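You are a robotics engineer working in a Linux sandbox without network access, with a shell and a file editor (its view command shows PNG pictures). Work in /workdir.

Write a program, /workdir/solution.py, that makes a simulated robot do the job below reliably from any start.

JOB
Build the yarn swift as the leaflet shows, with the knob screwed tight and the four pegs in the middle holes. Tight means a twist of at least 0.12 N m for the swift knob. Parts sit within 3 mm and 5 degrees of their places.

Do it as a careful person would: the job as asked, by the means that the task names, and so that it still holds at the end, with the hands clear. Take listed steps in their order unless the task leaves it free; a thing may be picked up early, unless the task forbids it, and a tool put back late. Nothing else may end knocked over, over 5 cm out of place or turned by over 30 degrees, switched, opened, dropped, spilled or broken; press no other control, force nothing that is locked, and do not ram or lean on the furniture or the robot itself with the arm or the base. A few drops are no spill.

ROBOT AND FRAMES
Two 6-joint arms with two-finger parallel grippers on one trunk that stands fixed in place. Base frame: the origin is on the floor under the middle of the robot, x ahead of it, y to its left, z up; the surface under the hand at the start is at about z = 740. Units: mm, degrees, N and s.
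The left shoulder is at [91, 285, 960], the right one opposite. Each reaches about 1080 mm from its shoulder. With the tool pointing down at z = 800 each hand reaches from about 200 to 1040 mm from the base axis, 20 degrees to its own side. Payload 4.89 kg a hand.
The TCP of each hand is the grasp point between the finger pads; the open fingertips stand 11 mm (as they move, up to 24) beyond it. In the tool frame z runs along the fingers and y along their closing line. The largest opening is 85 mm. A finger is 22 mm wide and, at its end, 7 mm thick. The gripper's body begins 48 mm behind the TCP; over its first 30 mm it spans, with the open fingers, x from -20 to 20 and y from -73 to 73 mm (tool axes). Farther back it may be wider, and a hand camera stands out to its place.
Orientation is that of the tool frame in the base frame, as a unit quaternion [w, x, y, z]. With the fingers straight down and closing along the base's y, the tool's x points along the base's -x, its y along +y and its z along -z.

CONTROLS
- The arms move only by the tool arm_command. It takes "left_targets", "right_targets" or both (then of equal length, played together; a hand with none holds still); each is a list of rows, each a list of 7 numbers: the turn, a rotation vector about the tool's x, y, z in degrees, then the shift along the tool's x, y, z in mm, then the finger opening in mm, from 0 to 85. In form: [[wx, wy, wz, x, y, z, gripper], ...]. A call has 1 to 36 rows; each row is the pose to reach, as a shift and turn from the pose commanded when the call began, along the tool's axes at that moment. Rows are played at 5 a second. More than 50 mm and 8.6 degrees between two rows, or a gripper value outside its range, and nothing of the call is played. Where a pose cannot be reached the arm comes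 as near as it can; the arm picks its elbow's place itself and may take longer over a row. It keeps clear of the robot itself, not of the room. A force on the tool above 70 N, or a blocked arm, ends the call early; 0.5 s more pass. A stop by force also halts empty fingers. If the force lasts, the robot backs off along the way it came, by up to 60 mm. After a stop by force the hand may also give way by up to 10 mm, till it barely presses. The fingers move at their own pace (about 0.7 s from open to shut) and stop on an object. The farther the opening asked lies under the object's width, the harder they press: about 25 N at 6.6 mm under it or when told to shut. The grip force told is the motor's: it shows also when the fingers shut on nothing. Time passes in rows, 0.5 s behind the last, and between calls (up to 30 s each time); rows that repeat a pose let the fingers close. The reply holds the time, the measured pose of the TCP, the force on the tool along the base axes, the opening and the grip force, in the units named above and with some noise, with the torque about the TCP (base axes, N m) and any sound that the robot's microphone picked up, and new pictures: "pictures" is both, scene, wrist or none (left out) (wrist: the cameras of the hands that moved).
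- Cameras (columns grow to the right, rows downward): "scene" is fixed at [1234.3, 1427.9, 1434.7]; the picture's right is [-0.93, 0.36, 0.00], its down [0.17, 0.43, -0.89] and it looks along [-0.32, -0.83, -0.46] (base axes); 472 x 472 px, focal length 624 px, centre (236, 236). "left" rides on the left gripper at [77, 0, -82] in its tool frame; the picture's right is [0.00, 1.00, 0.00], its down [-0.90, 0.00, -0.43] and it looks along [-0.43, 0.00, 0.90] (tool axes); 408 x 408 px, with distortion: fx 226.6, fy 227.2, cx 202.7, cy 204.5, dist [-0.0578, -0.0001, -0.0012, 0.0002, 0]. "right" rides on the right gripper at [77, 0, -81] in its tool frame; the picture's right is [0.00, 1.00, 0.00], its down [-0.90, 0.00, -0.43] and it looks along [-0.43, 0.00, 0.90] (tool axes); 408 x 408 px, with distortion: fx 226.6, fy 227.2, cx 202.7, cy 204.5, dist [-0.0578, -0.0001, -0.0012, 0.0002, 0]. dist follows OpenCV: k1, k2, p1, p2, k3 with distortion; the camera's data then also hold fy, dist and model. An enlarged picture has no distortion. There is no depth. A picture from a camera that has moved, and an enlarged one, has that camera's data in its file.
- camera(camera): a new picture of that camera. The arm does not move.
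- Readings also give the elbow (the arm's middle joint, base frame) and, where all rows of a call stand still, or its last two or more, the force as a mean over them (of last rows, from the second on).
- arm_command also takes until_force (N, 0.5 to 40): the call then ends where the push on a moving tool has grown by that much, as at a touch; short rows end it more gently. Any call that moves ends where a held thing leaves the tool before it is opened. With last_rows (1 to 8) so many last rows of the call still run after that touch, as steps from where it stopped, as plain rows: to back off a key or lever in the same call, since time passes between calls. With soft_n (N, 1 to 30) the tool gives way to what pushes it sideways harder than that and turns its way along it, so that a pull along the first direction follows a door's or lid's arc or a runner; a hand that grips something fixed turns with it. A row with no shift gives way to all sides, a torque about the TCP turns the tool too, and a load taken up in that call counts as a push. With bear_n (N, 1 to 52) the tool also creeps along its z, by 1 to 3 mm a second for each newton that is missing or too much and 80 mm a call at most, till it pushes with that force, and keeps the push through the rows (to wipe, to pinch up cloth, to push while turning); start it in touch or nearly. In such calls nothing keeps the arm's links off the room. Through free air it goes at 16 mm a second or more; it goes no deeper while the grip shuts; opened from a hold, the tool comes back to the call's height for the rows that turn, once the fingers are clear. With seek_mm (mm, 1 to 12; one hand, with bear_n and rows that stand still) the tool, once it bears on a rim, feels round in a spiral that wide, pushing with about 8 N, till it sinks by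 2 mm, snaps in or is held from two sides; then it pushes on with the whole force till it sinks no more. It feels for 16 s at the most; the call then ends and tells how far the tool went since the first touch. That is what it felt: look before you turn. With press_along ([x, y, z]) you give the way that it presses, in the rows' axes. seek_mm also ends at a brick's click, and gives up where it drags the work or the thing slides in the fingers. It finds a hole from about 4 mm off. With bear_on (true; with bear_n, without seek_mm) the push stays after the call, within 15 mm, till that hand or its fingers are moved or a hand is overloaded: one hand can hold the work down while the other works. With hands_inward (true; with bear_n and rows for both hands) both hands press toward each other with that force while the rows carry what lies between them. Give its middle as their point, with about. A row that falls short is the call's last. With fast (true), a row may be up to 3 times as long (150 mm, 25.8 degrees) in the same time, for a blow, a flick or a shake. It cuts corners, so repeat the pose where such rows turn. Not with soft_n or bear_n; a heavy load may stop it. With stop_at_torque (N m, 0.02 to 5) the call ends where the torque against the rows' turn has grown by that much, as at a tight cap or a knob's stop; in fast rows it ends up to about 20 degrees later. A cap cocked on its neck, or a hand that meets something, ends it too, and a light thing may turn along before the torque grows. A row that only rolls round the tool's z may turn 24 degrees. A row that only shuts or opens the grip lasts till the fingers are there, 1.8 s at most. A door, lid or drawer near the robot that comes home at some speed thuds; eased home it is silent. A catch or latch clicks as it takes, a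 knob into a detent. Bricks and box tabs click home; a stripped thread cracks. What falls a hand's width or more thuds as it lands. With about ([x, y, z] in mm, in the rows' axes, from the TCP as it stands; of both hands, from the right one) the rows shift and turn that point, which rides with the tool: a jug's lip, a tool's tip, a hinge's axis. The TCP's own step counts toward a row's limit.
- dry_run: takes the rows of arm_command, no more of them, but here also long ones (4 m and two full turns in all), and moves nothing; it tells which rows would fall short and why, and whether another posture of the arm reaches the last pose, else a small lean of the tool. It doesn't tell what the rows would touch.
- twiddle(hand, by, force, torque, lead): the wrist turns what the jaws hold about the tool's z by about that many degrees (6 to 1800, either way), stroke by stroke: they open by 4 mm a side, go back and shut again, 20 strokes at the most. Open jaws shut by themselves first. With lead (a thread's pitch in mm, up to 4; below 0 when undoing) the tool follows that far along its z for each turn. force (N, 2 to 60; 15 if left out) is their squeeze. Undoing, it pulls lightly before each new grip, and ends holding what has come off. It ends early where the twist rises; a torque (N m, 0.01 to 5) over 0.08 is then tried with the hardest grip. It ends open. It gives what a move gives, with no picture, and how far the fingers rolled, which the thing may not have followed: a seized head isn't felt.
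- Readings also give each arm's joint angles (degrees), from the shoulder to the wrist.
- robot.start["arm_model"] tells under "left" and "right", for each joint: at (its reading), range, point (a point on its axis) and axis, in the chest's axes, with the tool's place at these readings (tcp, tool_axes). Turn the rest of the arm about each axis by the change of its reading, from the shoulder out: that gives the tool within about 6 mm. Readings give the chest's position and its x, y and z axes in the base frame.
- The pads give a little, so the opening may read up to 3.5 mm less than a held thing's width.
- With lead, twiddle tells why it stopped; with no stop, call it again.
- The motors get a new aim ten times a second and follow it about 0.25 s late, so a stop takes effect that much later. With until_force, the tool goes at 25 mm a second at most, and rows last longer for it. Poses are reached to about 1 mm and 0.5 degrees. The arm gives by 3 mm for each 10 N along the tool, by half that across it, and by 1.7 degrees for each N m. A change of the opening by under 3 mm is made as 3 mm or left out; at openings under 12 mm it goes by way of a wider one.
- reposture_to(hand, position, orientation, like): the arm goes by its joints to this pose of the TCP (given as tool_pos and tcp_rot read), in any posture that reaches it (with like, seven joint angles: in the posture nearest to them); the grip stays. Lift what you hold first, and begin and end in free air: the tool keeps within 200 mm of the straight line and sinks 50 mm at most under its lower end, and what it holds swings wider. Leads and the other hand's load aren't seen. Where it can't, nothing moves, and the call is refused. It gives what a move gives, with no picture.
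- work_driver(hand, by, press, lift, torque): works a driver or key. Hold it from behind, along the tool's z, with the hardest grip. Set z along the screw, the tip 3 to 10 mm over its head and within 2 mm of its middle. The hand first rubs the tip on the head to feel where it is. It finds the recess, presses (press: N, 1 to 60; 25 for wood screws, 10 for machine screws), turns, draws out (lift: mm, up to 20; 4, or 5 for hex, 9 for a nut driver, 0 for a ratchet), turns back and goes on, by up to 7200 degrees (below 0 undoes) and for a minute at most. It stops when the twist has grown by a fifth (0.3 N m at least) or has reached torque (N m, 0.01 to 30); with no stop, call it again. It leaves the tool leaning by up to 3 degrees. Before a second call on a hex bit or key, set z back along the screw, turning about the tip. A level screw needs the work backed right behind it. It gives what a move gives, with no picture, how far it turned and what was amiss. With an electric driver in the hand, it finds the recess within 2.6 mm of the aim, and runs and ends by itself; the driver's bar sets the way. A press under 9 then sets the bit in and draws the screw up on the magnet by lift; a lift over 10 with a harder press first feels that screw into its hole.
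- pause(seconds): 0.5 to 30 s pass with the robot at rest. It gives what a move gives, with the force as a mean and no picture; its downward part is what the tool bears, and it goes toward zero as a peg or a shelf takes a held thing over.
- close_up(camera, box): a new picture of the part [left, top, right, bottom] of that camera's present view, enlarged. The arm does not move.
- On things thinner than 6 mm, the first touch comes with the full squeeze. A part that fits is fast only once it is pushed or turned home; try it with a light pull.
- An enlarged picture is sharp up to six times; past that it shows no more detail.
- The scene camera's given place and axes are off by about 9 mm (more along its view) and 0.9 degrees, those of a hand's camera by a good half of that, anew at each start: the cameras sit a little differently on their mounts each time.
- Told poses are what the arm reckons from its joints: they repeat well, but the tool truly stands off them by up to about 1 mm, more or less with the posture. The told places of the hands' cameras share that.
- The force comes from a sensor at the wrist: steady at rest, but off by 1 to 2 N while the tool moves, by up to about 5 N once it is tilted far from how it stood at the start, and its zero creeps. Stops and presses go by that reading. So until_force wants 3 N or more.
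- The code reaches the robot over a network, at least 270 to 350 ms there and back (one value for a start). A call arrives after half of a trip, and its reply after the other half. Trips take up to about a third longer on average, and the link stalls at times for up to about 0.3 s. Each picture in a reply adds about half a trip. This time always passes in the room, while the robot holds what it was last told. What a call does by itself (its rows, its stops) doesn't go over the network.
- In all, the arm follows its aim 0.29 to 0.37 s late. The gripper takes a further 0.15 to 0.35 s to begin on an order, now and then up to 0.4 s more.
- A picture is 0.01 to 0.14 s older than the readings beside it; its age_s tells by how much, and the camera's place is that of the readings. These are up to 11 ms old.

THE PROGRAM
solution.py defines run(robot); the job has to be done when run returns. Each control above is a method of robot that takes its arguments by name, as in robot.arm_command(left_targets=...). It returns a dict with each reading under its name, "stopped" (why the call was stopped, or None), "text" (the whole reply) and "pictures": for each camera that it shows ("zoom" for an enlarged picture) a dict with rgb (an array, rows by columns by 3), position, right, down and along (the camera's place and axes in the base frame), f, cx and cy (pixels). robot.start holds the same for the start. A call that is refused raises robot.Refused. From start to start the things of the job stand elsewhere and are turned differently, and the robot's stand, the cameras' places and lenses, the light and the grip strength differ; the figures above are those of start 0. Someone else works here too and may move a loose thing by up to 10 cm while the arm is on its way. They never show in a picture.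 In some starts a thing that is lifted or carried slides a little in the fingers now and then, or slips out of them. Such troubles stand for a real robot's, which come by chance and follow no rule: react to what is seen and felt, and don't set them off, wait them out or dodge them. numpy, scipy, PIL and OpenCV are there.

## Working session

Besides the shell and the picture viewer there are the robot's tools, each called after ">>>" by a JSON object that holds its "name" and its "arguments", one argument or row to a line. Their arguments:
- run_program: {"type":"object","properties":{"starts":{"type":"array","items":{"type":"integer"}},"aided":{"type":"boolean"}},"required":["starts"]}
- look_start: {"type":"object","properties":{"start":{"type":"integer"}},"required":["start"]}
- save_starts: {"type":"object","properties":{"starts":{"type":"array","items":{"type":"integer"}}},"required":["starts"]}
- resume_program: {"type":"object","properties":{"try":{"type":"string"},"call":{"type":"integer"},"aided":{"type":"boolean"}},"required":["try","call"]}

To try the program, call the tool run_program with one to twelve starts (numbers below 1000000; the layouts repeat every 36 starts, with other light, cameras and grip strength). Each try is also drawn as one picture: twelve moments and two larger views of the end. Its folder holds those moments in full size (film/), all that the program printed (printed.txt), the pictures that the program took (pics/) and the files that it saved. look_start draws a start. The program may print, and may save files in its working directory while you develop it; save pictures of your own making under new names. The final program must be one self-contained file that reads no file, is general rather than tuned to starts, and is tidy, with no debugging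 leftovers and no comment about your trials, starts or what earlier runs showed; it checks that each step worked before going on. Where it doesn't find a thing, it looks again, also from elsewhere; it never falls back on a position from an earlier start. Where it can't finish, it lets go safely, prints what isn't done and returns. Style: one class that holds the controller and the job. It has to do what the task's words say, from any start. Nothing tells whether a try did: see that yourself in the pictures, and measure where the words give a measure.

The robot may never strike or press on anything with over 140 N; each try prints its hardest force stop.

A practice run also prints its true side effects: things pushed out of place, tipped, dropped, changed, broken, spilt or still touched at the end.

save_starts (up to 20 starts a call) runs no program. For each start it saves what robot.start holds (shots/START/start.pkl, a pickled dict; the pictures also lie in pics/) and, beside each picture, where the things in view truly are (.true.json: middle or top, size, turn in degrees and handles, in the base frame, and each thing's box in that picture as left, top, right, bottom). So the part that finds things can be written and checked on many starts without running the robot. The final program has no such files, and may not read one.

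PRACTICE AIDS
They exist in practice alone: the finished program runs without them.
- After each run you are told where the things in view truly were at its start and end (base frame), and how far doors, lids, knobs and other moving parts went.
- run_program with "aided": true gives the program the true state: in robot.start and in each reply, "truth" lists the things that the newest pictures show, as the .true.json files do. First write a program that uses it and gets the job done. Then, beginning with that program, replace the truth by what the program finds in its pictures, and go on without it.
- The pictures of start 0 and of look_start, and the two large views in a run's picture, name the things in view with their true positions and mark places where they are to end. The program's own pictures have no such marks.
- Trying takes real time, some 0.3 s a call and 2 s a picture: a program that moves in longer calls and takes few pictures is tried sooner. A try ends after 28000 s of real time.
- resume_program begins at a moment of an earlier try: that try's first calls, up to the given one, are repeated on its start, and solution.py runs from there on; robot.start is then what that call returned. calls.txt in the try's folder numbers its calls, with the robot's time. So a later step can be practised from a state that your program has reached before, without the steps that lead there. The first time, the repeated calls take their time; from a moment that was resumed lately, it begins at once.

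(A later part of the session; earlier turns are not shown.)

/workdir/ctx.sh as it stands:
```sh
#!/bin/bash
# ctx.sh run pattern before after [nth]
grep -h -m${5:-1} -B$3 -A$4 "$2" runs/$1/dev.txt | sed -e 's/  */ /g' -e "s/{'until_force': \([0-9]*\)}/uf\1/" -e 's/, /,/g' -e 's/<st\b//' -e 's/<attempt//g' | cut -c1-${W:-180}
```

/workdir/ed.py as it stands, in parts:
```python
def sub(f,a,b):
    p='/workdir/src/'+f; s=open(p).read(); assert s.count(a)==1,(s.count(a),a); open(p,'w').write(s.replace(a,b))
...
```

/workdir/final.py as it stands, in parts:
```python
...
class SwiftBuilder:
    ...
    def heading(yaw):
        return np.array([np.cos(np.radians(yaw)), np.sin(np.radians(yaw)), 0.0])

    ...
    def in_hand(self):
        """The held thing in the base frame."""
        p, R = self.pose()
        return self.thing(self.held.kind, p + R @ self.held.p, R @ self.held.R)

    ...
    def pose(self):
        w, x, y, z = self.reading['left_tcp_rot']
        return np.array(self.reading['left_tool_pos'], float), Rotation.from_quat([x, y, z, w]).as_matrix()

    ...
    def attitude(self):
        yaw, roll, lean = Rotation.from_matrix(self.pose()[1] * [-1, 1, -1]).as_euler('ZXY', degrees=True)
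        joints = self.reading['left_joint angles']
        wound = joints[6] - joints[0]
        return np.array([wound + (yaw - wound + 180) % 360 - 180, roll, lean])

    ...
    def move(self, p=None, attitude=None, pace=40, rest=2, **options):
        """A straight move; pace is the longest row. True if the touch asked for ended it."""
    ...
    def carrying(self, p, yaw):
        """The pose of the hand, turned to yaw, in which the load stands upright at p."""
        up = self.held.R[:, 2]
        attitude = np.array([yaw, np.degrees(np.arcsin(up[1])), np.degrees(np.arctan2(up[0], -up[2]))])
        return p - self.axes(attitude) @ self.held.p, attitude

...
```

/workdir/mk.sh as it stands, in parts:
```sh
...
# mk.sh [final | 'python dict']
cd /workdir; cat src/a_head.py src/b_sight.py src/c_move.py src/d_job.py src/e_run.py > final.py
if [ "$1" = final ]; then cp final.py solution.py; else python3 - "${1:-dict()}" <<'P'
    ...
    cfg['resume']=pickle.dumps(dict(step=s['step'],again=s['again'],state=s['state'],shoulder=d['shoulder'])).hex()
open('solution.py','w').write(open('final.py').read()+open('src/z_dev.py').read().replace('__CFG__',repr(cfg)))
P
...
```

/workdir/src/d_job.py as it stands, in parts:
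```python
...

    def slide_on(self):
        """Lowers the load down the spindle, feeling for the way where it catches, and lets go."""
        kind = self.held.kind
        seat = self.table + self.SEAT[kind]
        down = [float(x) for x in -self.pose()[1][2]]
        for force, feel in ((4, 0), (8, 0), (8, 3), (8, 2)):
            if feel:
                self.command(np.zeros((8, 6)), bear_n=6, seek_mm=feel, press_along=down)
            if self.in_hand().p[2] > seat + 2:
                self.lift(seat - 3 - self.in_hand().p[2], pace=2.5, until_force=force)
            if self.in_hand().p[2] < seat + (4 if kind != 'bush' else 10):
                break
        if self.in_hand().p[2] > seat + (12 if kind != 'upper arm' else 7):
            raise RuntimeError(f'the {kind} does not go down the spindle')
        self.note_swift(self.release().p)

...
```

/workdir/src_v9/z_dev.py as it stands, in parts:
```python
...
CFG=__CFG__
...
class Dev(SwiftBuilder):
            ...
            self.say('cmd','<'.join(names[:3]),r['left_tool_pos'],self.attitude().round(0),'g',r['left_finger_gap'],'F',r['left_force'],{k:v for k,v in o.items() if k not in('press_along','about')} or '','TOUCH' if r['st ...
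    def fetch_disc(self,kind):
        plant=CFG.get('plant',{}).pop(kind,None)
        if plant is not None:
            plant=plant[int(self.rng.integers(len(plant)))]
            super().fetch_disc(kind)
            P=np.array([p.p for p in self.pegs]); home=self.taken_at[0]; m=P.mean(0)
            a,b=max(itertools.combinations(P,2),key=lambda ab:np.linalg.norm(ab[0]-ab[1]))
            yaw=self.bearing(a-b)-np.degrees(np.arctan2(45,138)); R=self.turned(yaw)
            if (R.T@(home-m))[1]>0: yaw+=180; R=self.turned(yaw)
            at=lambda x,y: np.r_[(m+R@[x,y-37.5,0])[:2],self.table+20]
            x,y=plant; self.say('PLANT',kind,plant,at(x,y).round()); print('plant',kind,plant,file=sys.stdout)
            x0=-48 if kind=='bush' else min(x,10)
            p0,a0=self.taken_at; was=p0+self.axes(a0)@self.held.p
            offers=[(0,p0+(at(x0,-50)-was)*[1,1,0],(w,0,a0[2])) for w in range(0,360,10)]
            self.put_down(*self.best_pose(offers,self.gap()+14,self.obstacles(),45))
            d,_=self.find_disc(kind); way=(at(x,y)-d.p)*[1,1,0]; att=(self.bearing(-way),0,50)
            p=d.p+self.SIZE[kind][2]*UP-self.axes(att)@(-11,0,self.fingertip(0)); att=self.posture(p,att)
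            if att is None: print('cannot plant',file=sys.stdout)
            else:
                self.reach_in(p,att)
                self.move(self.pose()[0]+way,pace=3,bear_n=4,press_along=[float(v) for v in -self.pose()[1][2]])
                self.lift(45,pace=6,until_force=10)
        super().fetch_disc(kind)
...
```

```bash
cd /workdir; grep -h -B4 -A3 FAULT runs/066_start223/dev.txt | sed -e 's/  */ /g' | cut -c1-170; grep -h -B5 -A1 '!!!!!.*left the fingers' runs/066_start223/dev.txt | tail -9 | sed -e 's/  */ /g' | cut -c1-170; echo; grep -h -B4 -A3 FAULT runs/066_start224/dev.txt | sed -e 's/  */ /g' | cut -c1-170; ls runs/066_start224/film
```

```text
 744.5 cmd take<take<fetch_peg [583.9, 79.6, 872.2] [110. 0. 0.] g 38.1 F [0.2, -1.3, 0.0] {'until_force': 5} 
 746.7 cmd set_fingers<take<take [583.9, 79.6, 872.3] [110. 0. 0.] g 18.5 F [-0.1, -1.3, 0.0] 
 749.7 cmd fetch_peg<fit_peg<build [584.0, 79.9, 895.2] [110. 0. 0.] g 18.5 F [-0.3, -1.1, 0.0] {'until_force': 10} load [583.9 79.9 888. ] 
 751.1 cmd travel<aim_peg<fit_peg [584.0, 79.9, 925.1] [110. 0. 0.] g 18.5 F [0.3, -1.4, -0.3] load [583.9 79.9 917.9] 
 754.4 FAULT drop peg [669. 242. 950.]
 759.0 pause [669.1, 241.6, 957.1] 0.0 None []
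 759.0 cmd travel<aim_peg<fit_peg [669.1, 241.6, 957.1] [110. 0. 0.] g 0.0 F [-0.3, -1.1, -0.3] 
 759.0 !!!!! RuntimeError('the peg has left the fingers')
--
 838.7 fit#444 aim_peg [(111, 'arm')] m1.00 n3 [829.4 288.5 785.6] d [ 0. -0.2 -0.3] [0. 0. 0.]
 841.9 cmd settle<lower_peg<insert_peg [775.8, 397.6, 958.3] [-140. -1. -41.] g 18.5 F [-0.6, 0.3, 2.2] load [762.9 387. 945.3] 
 843.5 cmd settle<lower_peg<insert_peg [776.8, 398.4, 958.2] [-140. -1. -41.] g 18.5 F [-0.2, -0.3, 2.1] load [763.9 387.8 945.2] 
 847.8 cmd lower_peg<insert_peg<fit_peg [776.7, 398.8, 933.7] [-140. -0. -41.] g 18.5 F [-0.9, 0.0, 3.6] {'until_force': 4} TOUCH load [763.9 388.1 920.6] 
 851.0 FAULT drop peg [763. 388. 934.]
 855.5 pause [776.4, 398.7, 947.0] 0.0 None []
 855.5 cmd lower_peg<insert_peg<fit_peg [776.4, 398.7, 947.0] [-140. -0. -40.] g 0.0 F [-0.1, -0.3, 2.0] 
 855.5 !!!!! RuntimeError('the peg has left the fingers')
 857.7 cmd set_fingers<draw_back<build [776.4, 398.7, 947.0] [-140. -0. -40.] g 29.9 F [-0.1, -0.4, 1.9] 
--
1008.4 cmd fetch_peg<fit_peg<build [548.5, 26.2, 895.5] [110. 0. -0.] g 18.5 F [0.2, -1.1, 0.1] {'until_force': 10} load [548.4 26.5 889.2] 
1009.7 cmd travel<aim_peg<fit_peg [548.1, 26.5, 925.2] [110. 0. -0.] g 18.5 F [-0.2, -1.2, -0.1] load [548. 26.8 918.9] 
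1014.5 pause [692.5, 185.3, 953.6] 0.0 None ['heard: thud, thud']
1016.9 pause [692.5, 185.3, 953.6] 0.0 None []
1016.9 cmd travel<aim_peg<fit_peg [692.5, 185.3, 953.6] [110. 0. -0.] g 0.0 F [0.2, -0.9, 0.2] 
1016.9 !!!!! RuntimeError('the peg has left the fingers')
1019.1 cmd set_fingers<draw_back<build [692.5, 185.3, 953.6] [110. 0. -0.] g 29.9 F [0.3, -1.0, 0.5] 

 681.8 cmd take<take<fetch_peg [570.6, 163.6, 871.2] [120. -0. -0.] g 38.0 F [0.2, -0.1, 0.6] {'until_force': 5} 
 684.0 cmd set_fingers<take<take [570.5, 163.6, 871.2] [120. -0. -0.] g 18.4 F [0.0, -0.3, 1.1] 
 686.9 cmd fetch_peg<fit_peg<build [570.5, 163.5, 895.3] [120. -0. -0.] g 18.4 F [0.8, 0.3, -0.3] {'until_force': 10} load [570.8 163. 889. ] 
 688.2 cmd travel<aim_peg<fit_peg [570.2, 163.6, 925.1] [120. -0. -0.] g 18.4 F [0.1, 0.1, -0.4] load [570.5 163.1 918.8] 
 691.6 FAULT drop peg [747. 194. 939.]
 696.1 pause [746.5, 194.6, 945.5] 0.0 None []
 696.1 cmd travel<aim_peg<fit_peg [746.5, 194.6, 945.5] [120. -0. -0.] g 0.0 F [-0.1, 0.3, 0.3] 
 696.1 !!!!! RuntimeError('the peg has left the fingers')
--
 842.3 cmd take<take<fetch_peg [507.2, 174.4, 871.7] [120. 0. -0.] g 38.0 F [-0.1, -0.4, 0.6] {'until_force': 5} 
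 844.3 cmd set_fingers<take<take [507.3, 174.4, 871.8] [120. 0. -0.] g 18.4 F [0.0, -0.4, 0.6] 
 847.3 cmd fetch_peg<fit_peg<build [506.6, 174.8, 895.5] [120. 0. -0.] g 18.4 F [0.6, -0.1, -0.7] {'until_force': 10} load [506.6 174.7 888.7] 
 848.5 cmd travel<aim_peg<fit_peg [506.8, 174.5, 925.7] [120. 0. -0.] g 18.4 F [0.0, -0.3, -0.5] load [506.8 174.4 918.9] 
 853.1 FAULT drop peg [765. 459. 977.]
 857.6 pause [764.6, 458.9, 983.7] 0.0 None []
 857.6 cmd travel<aim_peg<fit_peg [764.6, 458.9, 983.7] [120. 0. -0.] g 0.0 F [0.1, -0.3, 0.3] 
 857.6 !!!!! RuntimeError('the peg has left the fingers')
00_0s.png
01_46s.png
02_103s.png
03_167s.png
04_262s.png
05_413s.png
06_813s.png
07_1011s.png
08_1251s.png
09_1549s.png
10_1919s.png
11_2286s.png
```

View /workdir/runs/066_start224/film.png

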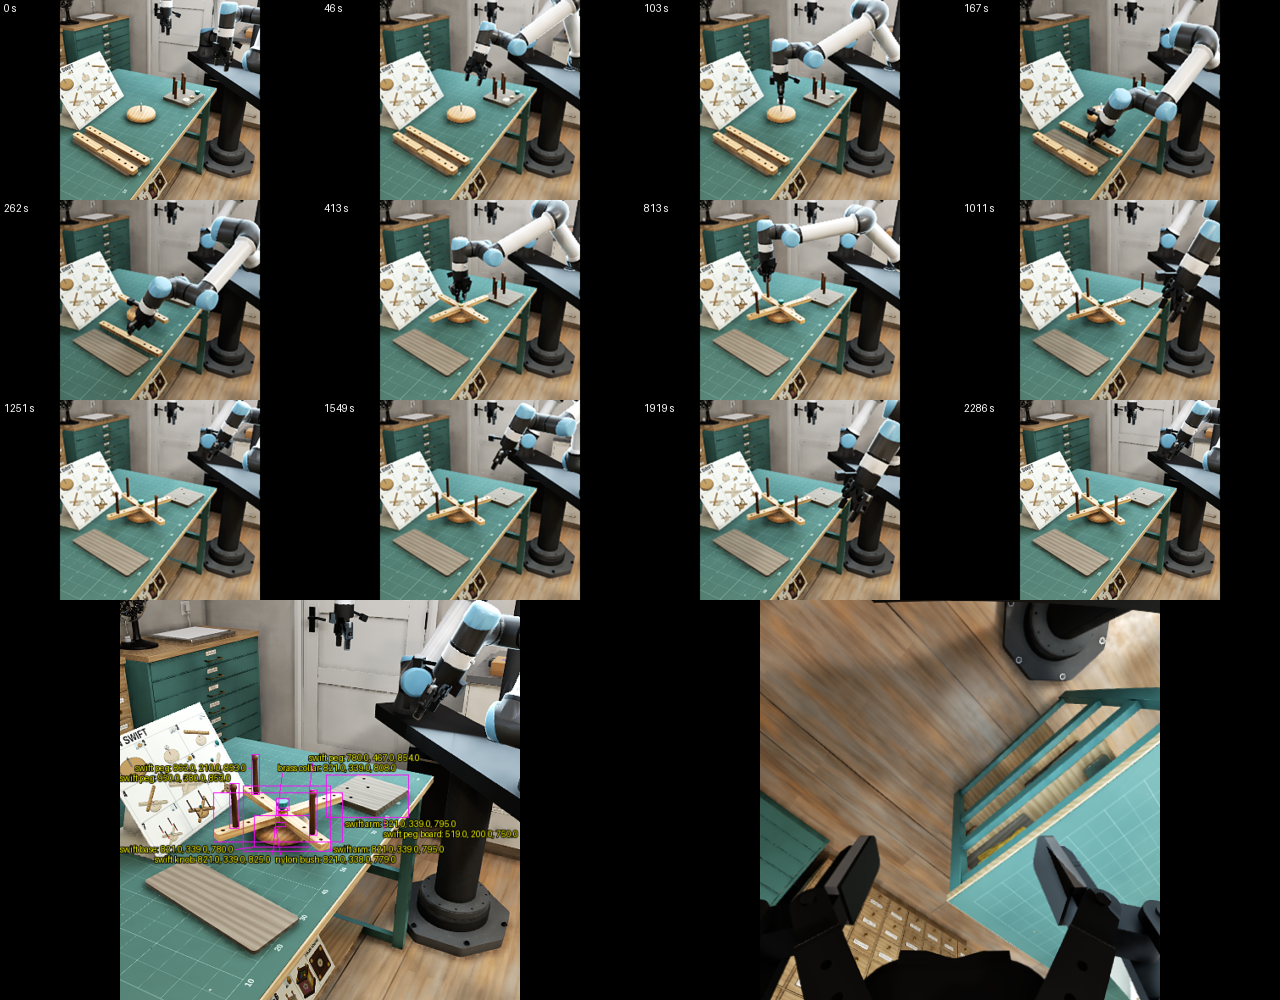

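```bash
cd /workdir; cat > t90.py <<'E'
import glob,re,numpy as np
rows=[]
for f in sorted(glob.glob('runs/0*/dev.txt')):
    L=open(f).read().split('\n')
    for i,l in enumerate(L):
        if '!!!!!' in l and 'the peg has left' in l:
            m=re.search(r'cmd (\S+) \[([^\]]*)\]',L[i-1])
            if not m: continue
            p=np.array(eval(m.group(2))); inj=any('FAULT' in x for x in L[i-4:i])
            end=None
            for x in L[i+1:]:
                if '=====' in x or ('!!!!!' in x and 'the peg has left' in x): break
                k=re.search(r'fit#\d+ take_from_side .*n\d+ \[([^\]]*)\]',x)
                if k: end=np.array(k.group(1).split(),float); break
                if 'take<take<fetch_peg' in x: break
            rows.append((f[5:-8],m.group(1)[:22],'inj' if inj else 'REAL',p,end))
for r in sorted(rows,key=lambda r:r[3][2]): print(*r[:3],r[3].round(),None if r[4] is None else (round(np.linalg.norm((r[4]-r[3])[:2])),round(r[4][2])))
E
python3 t90.py
```

```text
066_start218 travel<put_down<set_as inj [714. 411. 795.] (49, 746)
052_start119 travel<put_down<set_as inj [719. 247. 844.] (60, 748)
066_start222 travel<put_down<set_as inj [820. 196. 860.] (98, 749)
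036_start48 travel<look_down<open_ inj [742. 480. 910.] (24, 748)
066_start220 travel<aim_peg<fit_peg inj [573. 108. 925.] (5, 880)
022_start10 travel<aim_peg<fit_peg REAL [693. 149. 928.] None
036_start49 travel<look_down<open_ inj [771. 392. 928.] None
052_start121 travel<aim_peg<fit_peg REAL [786.  21. 932.] (28, 748)
036_start50 travel<aim_peg<fit_peg inj [587.  98. 932.] None
036_start42 settle<fit_peg<build inj [1019.  259.  936.] None
040_start74 settle<fit_peg<build REAL [1056.  348.  937.] None
034_start47 settle<fit_peg<build inj [948. 144. 937.] None
040_start75 settle<fit_peg<build REAL [966. 272. 938.] None
036_start50 settle<fit_peg<build inj [927. 194. 938.] None
040_start72 settle<fit_peg<build inj [779. 392. 938.] None
052_start118 settle<lower_peg<inser inj [778. 441. 942.] None
034_start46 travel<aim_peg<fit_peg inj [673. 111. 942.] None
066_start219 settle<lower_peg<inser inj [972. 263. 942.] None
048_start111 settle<lower_peg<inser inj [880. 104. 942.] None
026_start19 travel<aim_peg<fit_peg REAL [716. 100. 943.] (158, 767)
066_start224 travel<aim_peg<fit_peg inj [746. 195. 946.] None
066_start219 travel<aim_peg<fit_peg REAL [655. 123. 946.] (142, 769)
066_start223 lower_peg<insert_peg<f inj [776. 399. 947.] (174, 748)
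052_start116 travel<aim_peg<fit_peg inj [631. 232. 948.] None
052_start121 travel<aim_peg<fit_peg inj [639. 197. 953.] (213, 749)
066_start223 travel<aim_peg<fit_peg REAL [692. 185. 954.] None
066_start221 travel<aim_peg<fit_peg inj [760. 205. 955.] None
066_start218 travel<aim_peg<fit_peg inj [980. 449. 955.] (157, 750)
052_start121 travel<aim_peg<fit_peg inj [854. 188. 956.] None
036_start42 travel<aim_peg<fit_peg inj [758. 165. 956.] (128, 767)
063_start197 travel<aim_peg<fit_peg REAL [684. 427. 957.] (173, 746)
066_start220 travel<aim_peg<fit_peg inj [875. 167. 957.] None
066_start223 travel<aim_peg<fit_peg inj [669. 242. 957.] (135, 748)
052_start122 travel<aim_peg<fit_peg inj [878. 183. 957.] None
048_start114 travel<aim_peg<fit_peg inj [949. 233. 958.] None
036_start48 travel<aim_peg<fit_peg inj [916. 382. 958.] (127, 746)
034_start44 travel<aim_peg<fit_peg inj [948. 402. 958.] (148, 760)
036_start42 travel<aim_peg<fit_peg REAL [842. 197. 958.] (229, 747)
036_start49 travel<aim_peg<fit_peg inj [905. 197. 958.] (173, 749)
066_start197 travel<aim_peg<fit_peg inj [769. 292. 960.] (136, 751)
036_start48 travel<look_down<open_ inj [602. 482. 961.] (33, 747)
066_start222 travel<aim_peg<fit_peg inj [859. 192. 961.] (151, 751)
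034_start47 travel<aim_peg<fit_peg inj [629.  50. 971.] (84, 840)
036_start42 travel<look_down<open_ inj [654. 410. 978.] None
052_start117 travel<aim_peg<fit_peg inj [843. 440. 980.] (194, 747)
066_start224 travel<aim_peg<fit_peg inj [765. 459. 984.] None
066_start221 travel<aim_peg<fit_peg inj [801. 280. 988.] None
052_start120 travel<aim_peg<fit_peg inj [806. 408. 988.] None
034_start45 travel<aim_peg<fit_peg inj [788. 405. 992.] None
034_start44 travel<look_down<open_ inj [635. 511. 994.] None
052_start122 travel<aim_peg<fit_peg inj [ 634.  125. 1000.] None
052_start119 travel<aim_peg<fit_peg inj [ 798.  195. 1002.] (33, 782)
040_start76 travel<aim_peg<fit_peg inj [ 791.  169. 1009.] (46, 748)
052_start120 travel<aim_peg<fit_peg inj [ 666.  301. 1018.] (104, 749)
034_start45 travel<aim_peg<fit_peg inj [ 671.  277. 1019.] None
034_start43 travel<aim_peg<fit_peg inj [ 686.  110. 1040.] None
```

```bash
cd /workdir; W=170 ./ctx.sh 066_start197 'missed the knob' 9 14; echo; W=170 ./ctx.sh 066_start221 'missed the collar' 8 12; echo; W=170 ./ctx.sh 066_start219 'does not go down' 14 22
```

```text
 271.4 cmd travel<take_disc<fetch_disc [385.9,247.2,884.7] [115. -0. 9.] g 48.5 F [0.2,0.5,-0.7] uf12 
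 275.4 cmd travel<take_disc<fetch_disc [406.5,215.8,837.0] [110. -0. -0.] g 48.5 F [-0.2,0.3,0.0] uf12 
 275.4 fit#236 take_disc [(51,'knob')] m0.90 n1 [407.3 215.8 761.3] d [ 0.1 -0.5 0.4] [0. 0. 0.]
 275.4 fit#237 take_disc [(49,'knob'),(51,'knob')] m0.94 n2 [407.3 216.2 760.6] d [-0.1 0.4 -0.7] [0. 0. 0.]
 275.4 fit#238 take_disc [(51,'knob')] m0.93 n1 [407.3 216.1 760.8] d [-0. -0. 0.] [0. 0. 0.]
 278.2 cmd settle<take<take [407.2,216.3,837.1] [110. -0. -0.] g 48.5 F [-0.2,0.5,-0.2] 
 281.8 cmd take<take<take_disc [407.4,216.4,791.5] [110. 0. 0.] g 48.5 F [0.0,0.2,-0.1] uf5 
 284.1 cmd set_fingers<take<take [407.4,216.4,791.6] [110. 0. 0.] g 0.0 F [-0.2,0.4,0.0] 
 286.4 cmd set_fingers<take<take [407.4,216.4,791.6] [110. 0. 0.] g 48.5 F [-0.1,0.2,-0.1] 
 286.4 !!!!! RuntimeError('the fingers missed the knob')
 291.9 cmd draw_back<build<run [407.2,216.1,870.1] [110. 0. 0.] g 48.5 F [0.1,0.0,-0.1] uf10 
 295.5 cmd travel<look_down<overviews [745.1,475.2,1013.9] [144. 0. 25.] g 48.5 F [0.1,1.2,-1.1] 
 297.7 cmd set_fingers<look_down<overviews [745.0,475.1,1013.9] [144. 0. 25.] g 85.1 F [0.2,1.1,-1.1] 
 301.6 cmd travel<go_over_spindle<screw_knob [834.9,410.0,895.2] [160. -0. -0.] g 85.1 F [-0.1,-0.2,-0.2] 
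 303.5 cmd set_fingers<height_on_spindle<screw_knob [834.9,410.2,895.2] [160. -0. -0.] g 60.4 F [0.1,-0.2,-0.1] 
 303.5 fit#245 fit_built_arms [(53,'arm')] m1.00 n4 [834.9 409.1 786.1] d [ 0.1 -0.4 -0.7] [0. 0. 0.]
 303.5 fit#246 fit_built_arms [(53,'arm')] m1.00 n6 [835. 409.3 786.4] d [-0.2 -0.2 -0.4] [ 0. 0. -0.]
 303.5 fit#247 check_spindle [(54,'spindle')] m0.98 n1 [834.6 409.3 740.8] d [-0.4 0. 0. ] [0. 0. 0.]
 303.5 fit#248 height_on_spindle [(55,'knob')] m0.40 n0 [834.8 409.7 798.5] d [ 0.2 0.4 -15.3] [0. 0. 0.]
 309.3 cmd travel<look_down<overviews [350.9,299.4,964.7] [124. 0. 25.] g 60.4 F [0.3,1.6,-0.9] 
 311.4 cmd set_fingers<look_down<overviews [351.0,299.4,964.8] [124. 0. 25.] g 85.1 F [0.3,1.4,-1.1] 
 311.4 fit#259 find_disc [(57,'knob')] m0.99 n1 [445.3 264.3 760.4] d [ 1.1 0. -3.7] [0. 0. 0.]
 318.1 cmd set_fingers<take_disc<fetch_disc [351.0,299.4,964.8] [124. 0. 25.] g 48.5 F [0.6,1.4,-1.0] 
 323.2 cmd travel<take_disc<fetch_disc [410.4,276.9,886.0] [103. -0. 10.] g 48.5 F [0.0,0.6,0.1] uf12 

 297.9 fit#213 take_disc [(50,'collar')] m0.93 n1 [564.9 178. 760.4] d [0.2 0.5 0.4] [0. 0. 0.]
 297.9 fit#214 take_disc [(48,'collar'),(50,'collar')] m0.94 n2 [564.8 177.4 759.2] d [-0.1 -0.6 -1.1] [0. 0. 0.]
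 297.9 fit#215 take_disc [(50,'collar')] m0.94 n1 [564.9 177.9 760. ] d [0. 0.1 0. ] [0. 0. 0.]
 300.5 cmd settle<take<take [565.4,177.8,830.0] [-90. 0. -0.] g 42.5 F [0.0,-0.1,0.1] 
 302.0 cmd settle<take<take [564.5,177.7,830.2] [-90. 0. 0.] g 42.5 F [0.3,0.0,0.1] 
 305.3 cmd take<take<take_disc [565.0,177.6,785.7] [-90. 0. -0.] g 42.5 F [0.2,-0.3,0.4] uf5 
 307.4 cmd set_fingers<take<take [565.0,177.6,785.8] [-90. 0. -0.] g 0.0 F [0.1,0.0,0.4] 
 309.5 cmd set_fingers<take<take [565.0,177.6,785.8] [-90. 0. -0.] g 42.5 F [0.0,0.0,0.5] 
 309.5 !!!!! RuntimeError('the fingers missed the collar')
 314.6 cmd draw_back<build<run [564.9,177.6,864.5] [-90. 0. -0.] g 42.5 F [0.0,0.2,-0.5] uf10 
 316.3 cmd draw_back<build<run [564.7,177.7,869.7] [-90. 0. -0.] g 42.5 F [0.1,0.5,-0.3] uf10 
 321.5 cmd travel<look_down<overviews [731.4,333.1,962.0] [57. 0. 16.] g 42.5 F [-0.2,-1.2,-0.4] 
 325.2 cmd travel<look_down<overviews [824.6,419.7,1013.6] [139. -0. 25.] g 42.5 F [1.1,1.1,-1.4] 
 327.3 cmd set_fingers<look_down<overviews [824.6,419.6,1013.6] [139. -0. 25.] g 85.3 F [1.2,1.3,-1.2] 
 331.0 cmd travel<go_over_spindle<fit_disc [908.5,345.6,879.8] [165. -0. -0.] g 85.3 F [-0.2,0.4,0.5] 
 333.1 cmd set_fingers<height_on_spindle<fit_disc [908.5,345.8,879.8] [165. -0. -0.] g 60.5 F [0.1,0.3,0.4] 
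 333.1 fit#218 fit_built_arms [(52,'arm')] m1.00 n4 [909.1 346.1 785.6] d [ 0.2 0. -0.4] [0. 0. 0.1]
 333.1 fit#219 fit_built_arms [(52,'arm')] m1.00 n4 [909.3 346.2 785.6] d [ 0.1 -0.4 -0.4] [0. 0. 0.]
 333.1 fit#220 check_spindle [(53,'spindle')] m1.00 n1 [908.8 346.4 740. ] d [-0.3 0.3 0. ] [0. 0. 0.]
 333.1 fit#221 height_on_spindle [(54,'collar')] m0.16 n0 [908.8 346.3 800.4] d [-0. -0.1 -3.6] [0. 0. 0.]
 338.1 cmd travel<look_down<overviews [510.0,261.5,964.5] [124. 0. 25.] g 60.5 F [1.3,1.0,-1.5] 

 278.1 fit#170 check_load [(44,'upper arm')] m0.69 n2 [849.4 204.6 864.6] d [-1.4 -0.1 -1.4] [ 0. 1.3 -0.1]
 278.1 fit#171 fit_built_arms [(44,'arm')] m1.00 n5 [840.5 233. 786. ] d [-0.9 -0.3 -1. ] [0. 0. 0.]
 278.1 fit#172 check_spindle [(45,'spindle')] m0.76 n1 [840.1 232.8 741. ] d [-0.4 -0.2 0. ] [0. 0. 0.]
 281.4 cmd line_up<fit_arm<build [798.8,217.6,864.0] [-160. -0. 31.] g 32.0 F [-0.3,-0.2,-0.6] load [839.6 232.6 836.3] 
 283.0 cmd settle<line_up<fit_arm [800.0,217.6,851.3] [-160. -0. 31.] g 32.0 F [-0.2,0.0,-0.9] load [840.8 232.6 823.7] 
 284.6 cmd settle<line_up<fit_arm [799.2,217.5,851.6] [-159. 0. 31.] g 32.0 F [-0.2,0.2,-0.8] load [839.9 232.7 823.9] 
 286.7 cmd slide_on<fit_arm<build [798.7,217.5,842.9] [-159. 0. 31.] g 32.0 F [-0.4,0.0,-1.3] uf4 TOUCH load [839.5 232.7 815.3] 
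 288.5 cmd slide_on<fit_arm<build [798.5,217.3,841.5] [-159. 0. 32.] g 32.0 F [-0.6,-0.3,-1.8] uf8 TOUCH load [839.4 232.6 814.2] 
 298.5 pause [796.2,216.8,817.4] 32.0 None []
 298.5 cmd slide_on<fit_arm<build [796.2,216.8,817.4] [-159. 0. 39.] g 32.0 F [-0.6,-0.1,0.4] {'bear_n': 6,'seek_mm': 3} load [839.9 233.1 795.5] 
 300.3 cmd slide_on<fit_arm<build [796.2,216.6,817.2] [-159. 0. 39.] g 32.0 F [0.4,0.2,2.0] uf8 TOUCH load [839.9 233. 795.3] 
 307.4 pause [795.9,215.6,817.1] 32.0 None []
 307.4 cmd slide_on<fit_arm<build [795.9,215.6,817.1] [-158. 0. 39.] g 32.0 F [-0.1,0.1,0.7] {'bear_n': 6,'seek_mm': 2} load [839.3 233.1 795.4] 
 309.2 cmd slide_on<fit_arm<build [796.0,215.5,816.9] [-158. 0. 39.] g 32.0 F [0.2,0.3,1.7] uf8 TOUCH load [839.4 233.1 795.3] 
 309.2 !!!!! RuntimeError('the upper arm does not go down the spindle')
 313.6 cmd draw_back<build<run [796.1,215.6,870.6] [-158. 0. 39.] g 32.0 F [-0.2,0.3,-1.3] uf10 load [839.4 233.1 848.9] 
 315.4 cmd travel<line_up<fit_arm [808.8,190.0,954.0] [-160. 0. 31.] g 32.0 F [-0.2,0.5,-1.2] load [849.7 204.9 926.3] 
 317.2 cmd travel<line_up<fit_arm [810.6,189.7,893.3] [-160. 0. 31.] g 32.0 F [-0.3,0.1,-0.7] load [851.5 204.6 865.6] 
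 317.2 fit#173 check_load [(46,'upper arm')] m0.55 n2 [851.4 204.4 864.6] d [-0.1 -0.2 -1. ] [-0. -0.1 -0. ]
 317.2 fit#174 fit_built_arms [(46,'arm')] m1.00 n5 [840. 232.8 786.1] d [ 0.1 0.1 -0.9] [0. 0. 1.4]
 317.2 fit#175 check_spindle [(47,'spindle')] m0.75 n1 [840.2 232.7 741. ] d [ 0.2 -0.2 0. ] [0. 0. 0.]
 320.2 cmd line_up<fit_arm<build [799.5,216.4,864.9] [-158. -0. 31.] g 32.0 F [-0.4,0.1,-0.9] load [839.8 232.5 836.3] 
 321.8 cmd settle<line_up<fit_arm [799.4,216.4,852.5] [-158. 0. 31.] g 32.0 F [-0.2,0.5,-0.9] load [839.8 232.4 823.9] 
 323.4 cmd settle<line_up<fit_arm [800.5,217.5,852.6] [-158. 0. 31.] g 32.0 F [-0.8,0.0,-1.2] load [840.9 233.1 823.9] 
 325.4 cmd slide_on<fit_arm<build [799.9,217.3,846.7] [-158. 0. 31.] g 32.0 F [-1.4,-0.3,0.0] uf4 TOUCH load [840.3 232.9 818. ] 
 327.2 cmd slide_on<fit_arm<build [799.7,217.2,845.6] [-158. 0. 32.] g 32.0 F [-0.7,-0.1,-0.7] uf8 TOUCH load [840.3 233. 817.2] 
 337.2 pause [797.5,216.1,817.4] 32.0 None []
 337.2 cmd slide_on<fit_arm<build [797.5,216.1,817.4] [-158. -0. 36.] g 32.0 F [-0.1,0.3,0.4] {'bear_n': 6,'seek_mm': 3} load [840. 233.1 792.7] 
 339.0 cmd slide_on<fit_arm<build [797.4,216.0,817.1] [-158. 0. 37.] g 32.0 F [0.0,0.3,1.2] uf8 TOUCH load [840.1 233.1 792.9] 
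 356.6 cmd slide_on<fit_arm<build [798.0,219.1,816.8] [-162. -0. 37.] g 32.0 F [4.4,-3.1,4.6] {'bear_n': 6,'seek_mm': 2} load [841.7 233.5 792.6] ['the left tool went sin
 358.3 cmd slide_on<fit_arm<build [797.9,219.0,816.6] [-161. -0. 37.] g 32.0 F [4.1,-2.9,1.8] uf8 TOUCH load [841.8 233.5 792.8] 
 361.6 cmd set_fingers<release<slide_on [797.9,219.0,816.6] [-162. 0. 37.] g 46.0 F [-0.1,-0.1,0.5] 
 363.8 cmd release<slide_on<fit_arm [795.9,219.2,861.3] [-161. -0. 37.] g 46.0 F [-0.3,0.1,0.3] 
 369.2 cmd travel<look_down<overviews [781.7,272.3,943.9] [-3. -0. 31.] g 46.0 F [0.2,0.4,-0.2] 
 374.2 cmd travel<look_down<overviews [769.4,317.7,1013.9] [131. 0. 25.] g 46.0 F [0.8,0.0,0.1] 
 376.5 cmd set_fingers<look_down<overviews [769.5,317.8,1013.8] [131. 0. 25.] g 85.2 F [0.5,-0.2,-0.2] 
 376.5 ===== collar on the spindle
```

```bash
cd /workdir; grep -c "slide_on" runs/0[456]*/dev.txt | awk -F: '{n++} END{print n}'; grep -A1 "slide_on.*seek_mm" runs/0[3456]*/dev.txt | grep -v '^--' | sed -e 's/  */ /g' -e 's/runs.//' -e 's/.dev.txt//' -e 's/cmd slide_on<//' -e 's/<build//' -e "s/{'until_force': \([0-9]*\)}/uf\1/" -e "s/'bear_n': 6, //" -e 's/, /,/g' | cut -c1-175 | head -60
```

```text
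110
032_start17: 102.0 fit_disc [834.5,410.9,795.2] [105. -0. -0.] g 39.6 F [-0.6,-1.1,0.2] {'seek_mm': 3} load [834.9 409.8 771.8] 
032_start17- 104.1 cmd set_fingers<release<slide_on [834.5,410.9,795.3] [105. -0. -0.] g 54.0 F [-0.5,-1.0,0.2] 
032_start37: 176.0 fit_disc [883.4,269.5,795.8] [105. -0. 1.] g 40.0 F [1.1,-0.2,-0.6] {'seek_mm': 3} load [883.4 268.5 770.9] 
032_start37- 178.0 cmd set_fingers<release<slide_on [883.5,269.5,795.8] [105. -0. 1.] g 54.0 F [0.7,0.2,-0.7] 
032_start38: 225.7 fit_arm [833.9,405.3,812.7] [128. 1. 35.] g 32.0 F [-3.5,-2.2,1.4] {'seek_mm': 3} load [861. 369.2 787.7] ['the left tool went since the first touch: [-8.8,
032_start38- 227.6 cmd set_fingers<release<slide_on [834.0,406.3,813.1] [128. 1. 35.] g 46.4 F [-1.3,-0.7,1.6] 
032_start38: 296.5 fit_arm [823.4,341.5,812.1] [-143. 1. 32.] g 32.0 F [4.9,2.3,5.4] {'seek_mm': 3} load [858.9 368.4 786.5] ['the left tool went since the first touch: [-3.1,
032_start38- 299.3 cmd set_fingers<release<slide_on [823.4,341.5,812.2] [-143. 1. 32.] g 46.4 F [-1.2,-1.3,0.4] 
032_start41: 108.9 fit_disc [908.6,346.6,795.9] [-15. 0. -0.] g 39.7 F [0.1,-0.7,0.3] {'seek_mm': 3} load [909. 347.4 771.8] 
032_start41- 110.9 cmd set_fingers<release<slide_on [908.6,346.6,796.0] [-15. 0. -0.] g 54.2 F [0.0,-0.9,0.4] 
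034_start44: 259.5 fit_arm [799.7,376.9,812.0] [119. -0. 31.] g 31.9 F [0.1,-0.8,-1.0] {'seek_mm': 3} load [821.6 339.1 787.2] 
034_start44- 261.4 cmd set_fingers<release<slide_on [799.7,376.9,812.0] [119. -0. 31.] g 46.4 F [0.0,-1.0,-1.1] 
034_start45: 106.6 fit_disc [813.2,443.8,797.1] [-15. 0. -0.] g 39.2 F [0.4,0.1,0.3] {'seek_mm': 3} load [813.5 443.7 772.7] 
034_start45- 108.7 cmd set_fingers<release<slide_on [813.2,443.8,797.1] [-15. 0. -0.] g 54.0 F [0.4,0.2,0.3] 
036_start42: 325.2 fit_arm [881.9,271.0,813.9] [-111. -0. 36.] g 32.0 F [1.8,0.7,-2.0] {'seek_mm': 3} load [898.6 312.3 790.2] ['the left tool went since the first touch: [-4.
036_start42- 327.1 fit_arm [882.0,271.0,813.9] [-111. 0. 36.] g 32.0 F [1.9,-0.3,-0.3] uf8 TOUCH load [898.6 312.4 790.2] 
036_start42: 344.7 fit_arm [882.5,271.1,813.6] [-108. -0. 36.] g 32.0 F [-2.4,-1.0,4.7] {'seek_mm': 2} load [896.3 313.6 790.1] ['the left tool went since the first touch: [0.
036_start42- 346.5 fit_arm [883.0,270.9,813.3] [-107. -0. 37.] g 32.0 F [-1.4,0.6,0.2] uf8 TOUCH load [896.3 313.9 790.3] 
036_start48: 428.4 fit_disc [790.5,347.0,830.5] [110. -0. -0.] g 25.4 F [-0.6,0.4,0.4] {'seek_mm': 3} load [790. 349. 802.4] 
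036_start48- 430.2 cmd set_fingers<release<slide_on [790.5,347.0,830.5] [110. -0. -0.] g 40.2 F [-0.6,0.3,0.0] 
036_start50: 298.7 fit_disc [825.9,281.3,827.9] [140. -0. 0.] g 25.2 F [0.0,1.0,1.3] {'seek_mm': 3} load [824.4 282.3 800.2] 
036_start50- 300.7 cmd set_fingers<release<slide_on [825.9,281.3,827.9] [140. -0. 0.] g 40.4 F [0.1,0.7,1.4] 
036_start52: 286.2 fit_arm [830.2,254.1,813.0] [-141. 1. 32.] g 32.0 F [-0.6,1.2,0.7] {'seek_mm': 3} load [864.3 281.8 788.6] 
036_start52- 288.1 fit_arm [830.1,254.0,812.8] [-141. 1. 33.] g 32.0 F [-0.2,1.2,0.9] uf8 TOUCH load [864.3 281.8 788.7] 
040_start53: 321.8 fit_disc [834.1,408.5,828.8] [70. 0. 1.] g 26.0 F [0.6,0.1,0.3] {'seek_mm': 3} load [833.4 408.5 803.7] 
040_start53- 323.9 cmd set_fingers<release<slide_on [834.1,408.5,828.8] [70. 0. 1.] g 40.0 F [0.6,0.0,0.3] 
040_start54: 167.9 fit_disc [846.4,238.5,794.7] [16. 0. 0.] g 39.1 F [-2.4,0.8,-0.5] {'seek_mm': 3} load [847.9 238.9 769.3] ['the left tool went since the first touch: [0.8,-
040_start54- 169.9 cmd set_fingers<release<slide_on [847.7,238.3,794.9] [16. 0. 0.] g 54.0 F [-0.3,-0.4,0.2] 
040_start74: 244.3 fit_disc [931.3,385.6,797.8] [-15. 0. 0.] g 39.0 F [0.3,-0.2,1.3] {'seek_mm': 3} load [931.5 385.9 773. ] 
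040_start74- 246.4 cmd set_fingers<release<slide_on [931.3,385.6,797.8] [-15. 0. 0.] g 54.1 F [0.4,-0.2,1.3] 
040_start76: 475.9 fit_arm [841.7,189.0,812.2] [-169. 0. 33.] g 32.0 F [1.2,-0.9,0.2] {'seek_mm': 3} load [886.1 197.5 787.8] 
040_start76- 477.9 cmd set_fingers<release<slide_on [841.7,189.0,812.2] [-169. 0. 33.] g 46.1 F [1.2,-1.3,0.1] 
041_start76: 297.3 fit_arm [786.3,276.3,812.5] [154. 0. 34.] g 32.0 F [0.8,-3.7,7.2] {'seek_mm': 3} load [826.9 255.5 787.3] ['the left tool went since the first touch: [-7.5,
041_start76- 299.7 cmd set_fingers<release<slide_on [786.3,276.3,812.6] [154. 0. 34.] g 46.1 F [1.4,-0.7,0.6] 
046_start77: 328.3 fit_arm [861.0,358.0,812.9] [163. -0. 36.] g 32.0 F [1.4,-1.6,3.3] {'seek_mm': 3} load [903.9 345.3 790. ] ['the left tool went since the first touch: [-4.1
046_start77- 330.2 fit_arm [860.9,358.1,812.7] [163. -0. 37.] g 32.0 F [-0.4,0.7,0.8] uf8 TOUCH load [904. 345.2 790.2] 
046_start82: 274.3 fit_arm [768.4,288.9,811.9] [-154. 0. 32.] g 32.0 F [0.2,0.5,-0.3] {'seek_mm': 3} load [808.4 308. 785.7] 
046_start82- 276.3 cmd set_fingers<release<slide_on [768.4,288.9,811.9] [-154. 0. 32.] g 46.2 F [-0.3,0.4,-0.4] 
046_start83: 236.6 fit_arm [835.4,283.3,811.4] [130. -0. 32.] g 31.9 F [5.8,4.7,0.0] {'seek_mm': 3} load [864.1 249.2 787.9] ['the left tool went since the first touch: [-3.5,
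046_start83- 238.6 fit_arm [835.3,283.4,810.9] [130. -0. 32.] g 31.9 F [1.0,0.3,1.1] uf8 TOUCH load [864.1 249.2 787.6] 
046_start83: 304.1 fit_arm [830.4,221.1,810.7] [-140. 0. 33.] g 31.9 F [0.7,0.1,-0.3] {'seek_mm': 3} load [864.6 249.1 788.6] 
046_start83- 306.1 fit_arm [830.3,220.9,810.5] [-140. 0. 34.] g 31.9 F [1.2,0.5,-0.2] uf8 TOUCH load [864.5 249. 788.6] 
047_start85: 109.5 fit_disc [817.5,292.4,796.4] [90. -0. 0.] g 39.6 F [0.4,0.5,-0.9] {'seek_mm': 3} load [817.9 292.3 771.9] 
047_start85- 111.6 cmd set_fingers<release<slide_on [817.5,292.4,796.4] [90. -0. 0.] g 54.0 F [0.2,0.4,-0.6] 
047_start86: 103.5 fit_disc [824.6,280.7,795.5] [90. -0. -0.] g 40.0 F [0.0,0.5,0.6] {'seek_mm': 3} load [823.8 282.7 769.6] 
047_start86- 105.4 cmd set_fingers<release<slide_on [824.6,280.6,795.5] [90. -0. -0.] g 54.8 F [0.3,0.2,0.5] 
047_start87: 130.7 fit_disc [873.8,303.2,795.6] [-15. 0. -1.] g 39.6 F [-0.1,-0.2,-0.7] {'seek_mm': 3} load [874.1 303.2 771.3] 
047_start87- 132.7 cmd set_fingers<release<slide_on [873.8,303.2,795.6] [-15. 0. -1.] g 54.5 F [0.0,-0.3,-1.0] 
047_start89: 255.8 fit_disc [833.7,411.7,830.6] [70. 0. 0.] g 25.2 F [-0.4,-0.2,0.4] {'seek_mm': 3} load [833.9 411.7 804.7] 
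047_start89- 257.8 cmd set_fingers<release<slide_on [833.7,411.7,830.6] [70. 0. 0.] g 40.5 F [-0.2,0.3,0.4] 
047_start90: 121.6 fit_disc [841.1,242.2,796.2] [135. 0. -0.] g 39.6 F [-6.5,1.3,4.9] {'seek_mm': 3} load [840.6 241.5 771.6] ['the left tool went since the first touch: [-6.0
047_start90- 124.4 cmd set_fingers<release<slide_on [841.1,242.2,796.2] [135. -0. -0.] g 54.5 F [0.8,-0.3,-0.2] 
048_start111: 107.8 fit_disc [840.0,233.4,796.9] [-15. -0. -0.] g 38.7 F [0.4,-0.2,0.2] {'seek_mm': 3} load [839.6 233. 772.1] 
048_start111- 109.7 cmd set_fingers<release<slide_on [840.0,233.4,796.9] [-15. -0. -0.] g 53.7 F [0.2,-0.4,-0.1] 
052_start115: 276.1 fit_arm [725.2,356.3,812.1] [128. -0. 31.] g 31.9 F [3.5,-2.5,7.4] {'seek_mm': 3} load [752.3 321.1 785.6] ['the left tool went since the first touch: [-1.
052_start115- 279.0 cmd set_fingers<release<slide_on [725.2,356.3,812.2] [128. -0. 31.] g 46.4 F [0.4,0.1,0.7] 
052_start115: 383.4 fit_disc [752.4,320.9,829.3] [37. -0. -0.] g 25.2 F [0.4,0.4,-0.1] {'seek_mm': 3} load [752.6 320.9 803.7] 
052_start115- 385.4 cmd set_fingers<release<slide_on [752.4,320.9,829.3] [37. -0. -0.] g 40.3 F [0.1,0.2,0.0] 
052_start116: 118.6 fit_disc [817.6,338.9,795.0] [-15. 0. 0.] g 39.7 F [-1.9,-0.2,0.2] {'seek_mm': 3} load [816.9 338.6 771.3] 
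052_start116- 120.5 cmd set_fingers<release<slide_on [817.6,338.9,795.0] [-15. 0. 0.] g 54.2 F [0.2,0.2,0.3] 
```

```bash
cd /workdir; python3 - <<'E'
from ed import *
sub('d_job.py',"""seek_mm=feel, press_along=down)
""","""seek_mm=feel, press_along=down)
                self.move(*self.carrying(self.in_hand().p, self.attitude()[0]), until_force=8)    # level again
""")
sub('z_dev.py',"    def fetch_disc(self,kind):","""    def slide_on(self):
        if CFG.get('aim'): self.move(self.pose()[0]+CFG['aim']*self.heading(self.rng.uniform(0,360)))
        super().slide_on()
    def fetch_disc(self,kind):""")
E
./mk.sh "dict(aim=1.8, last=4)"
```

```text
2233 final.py
```

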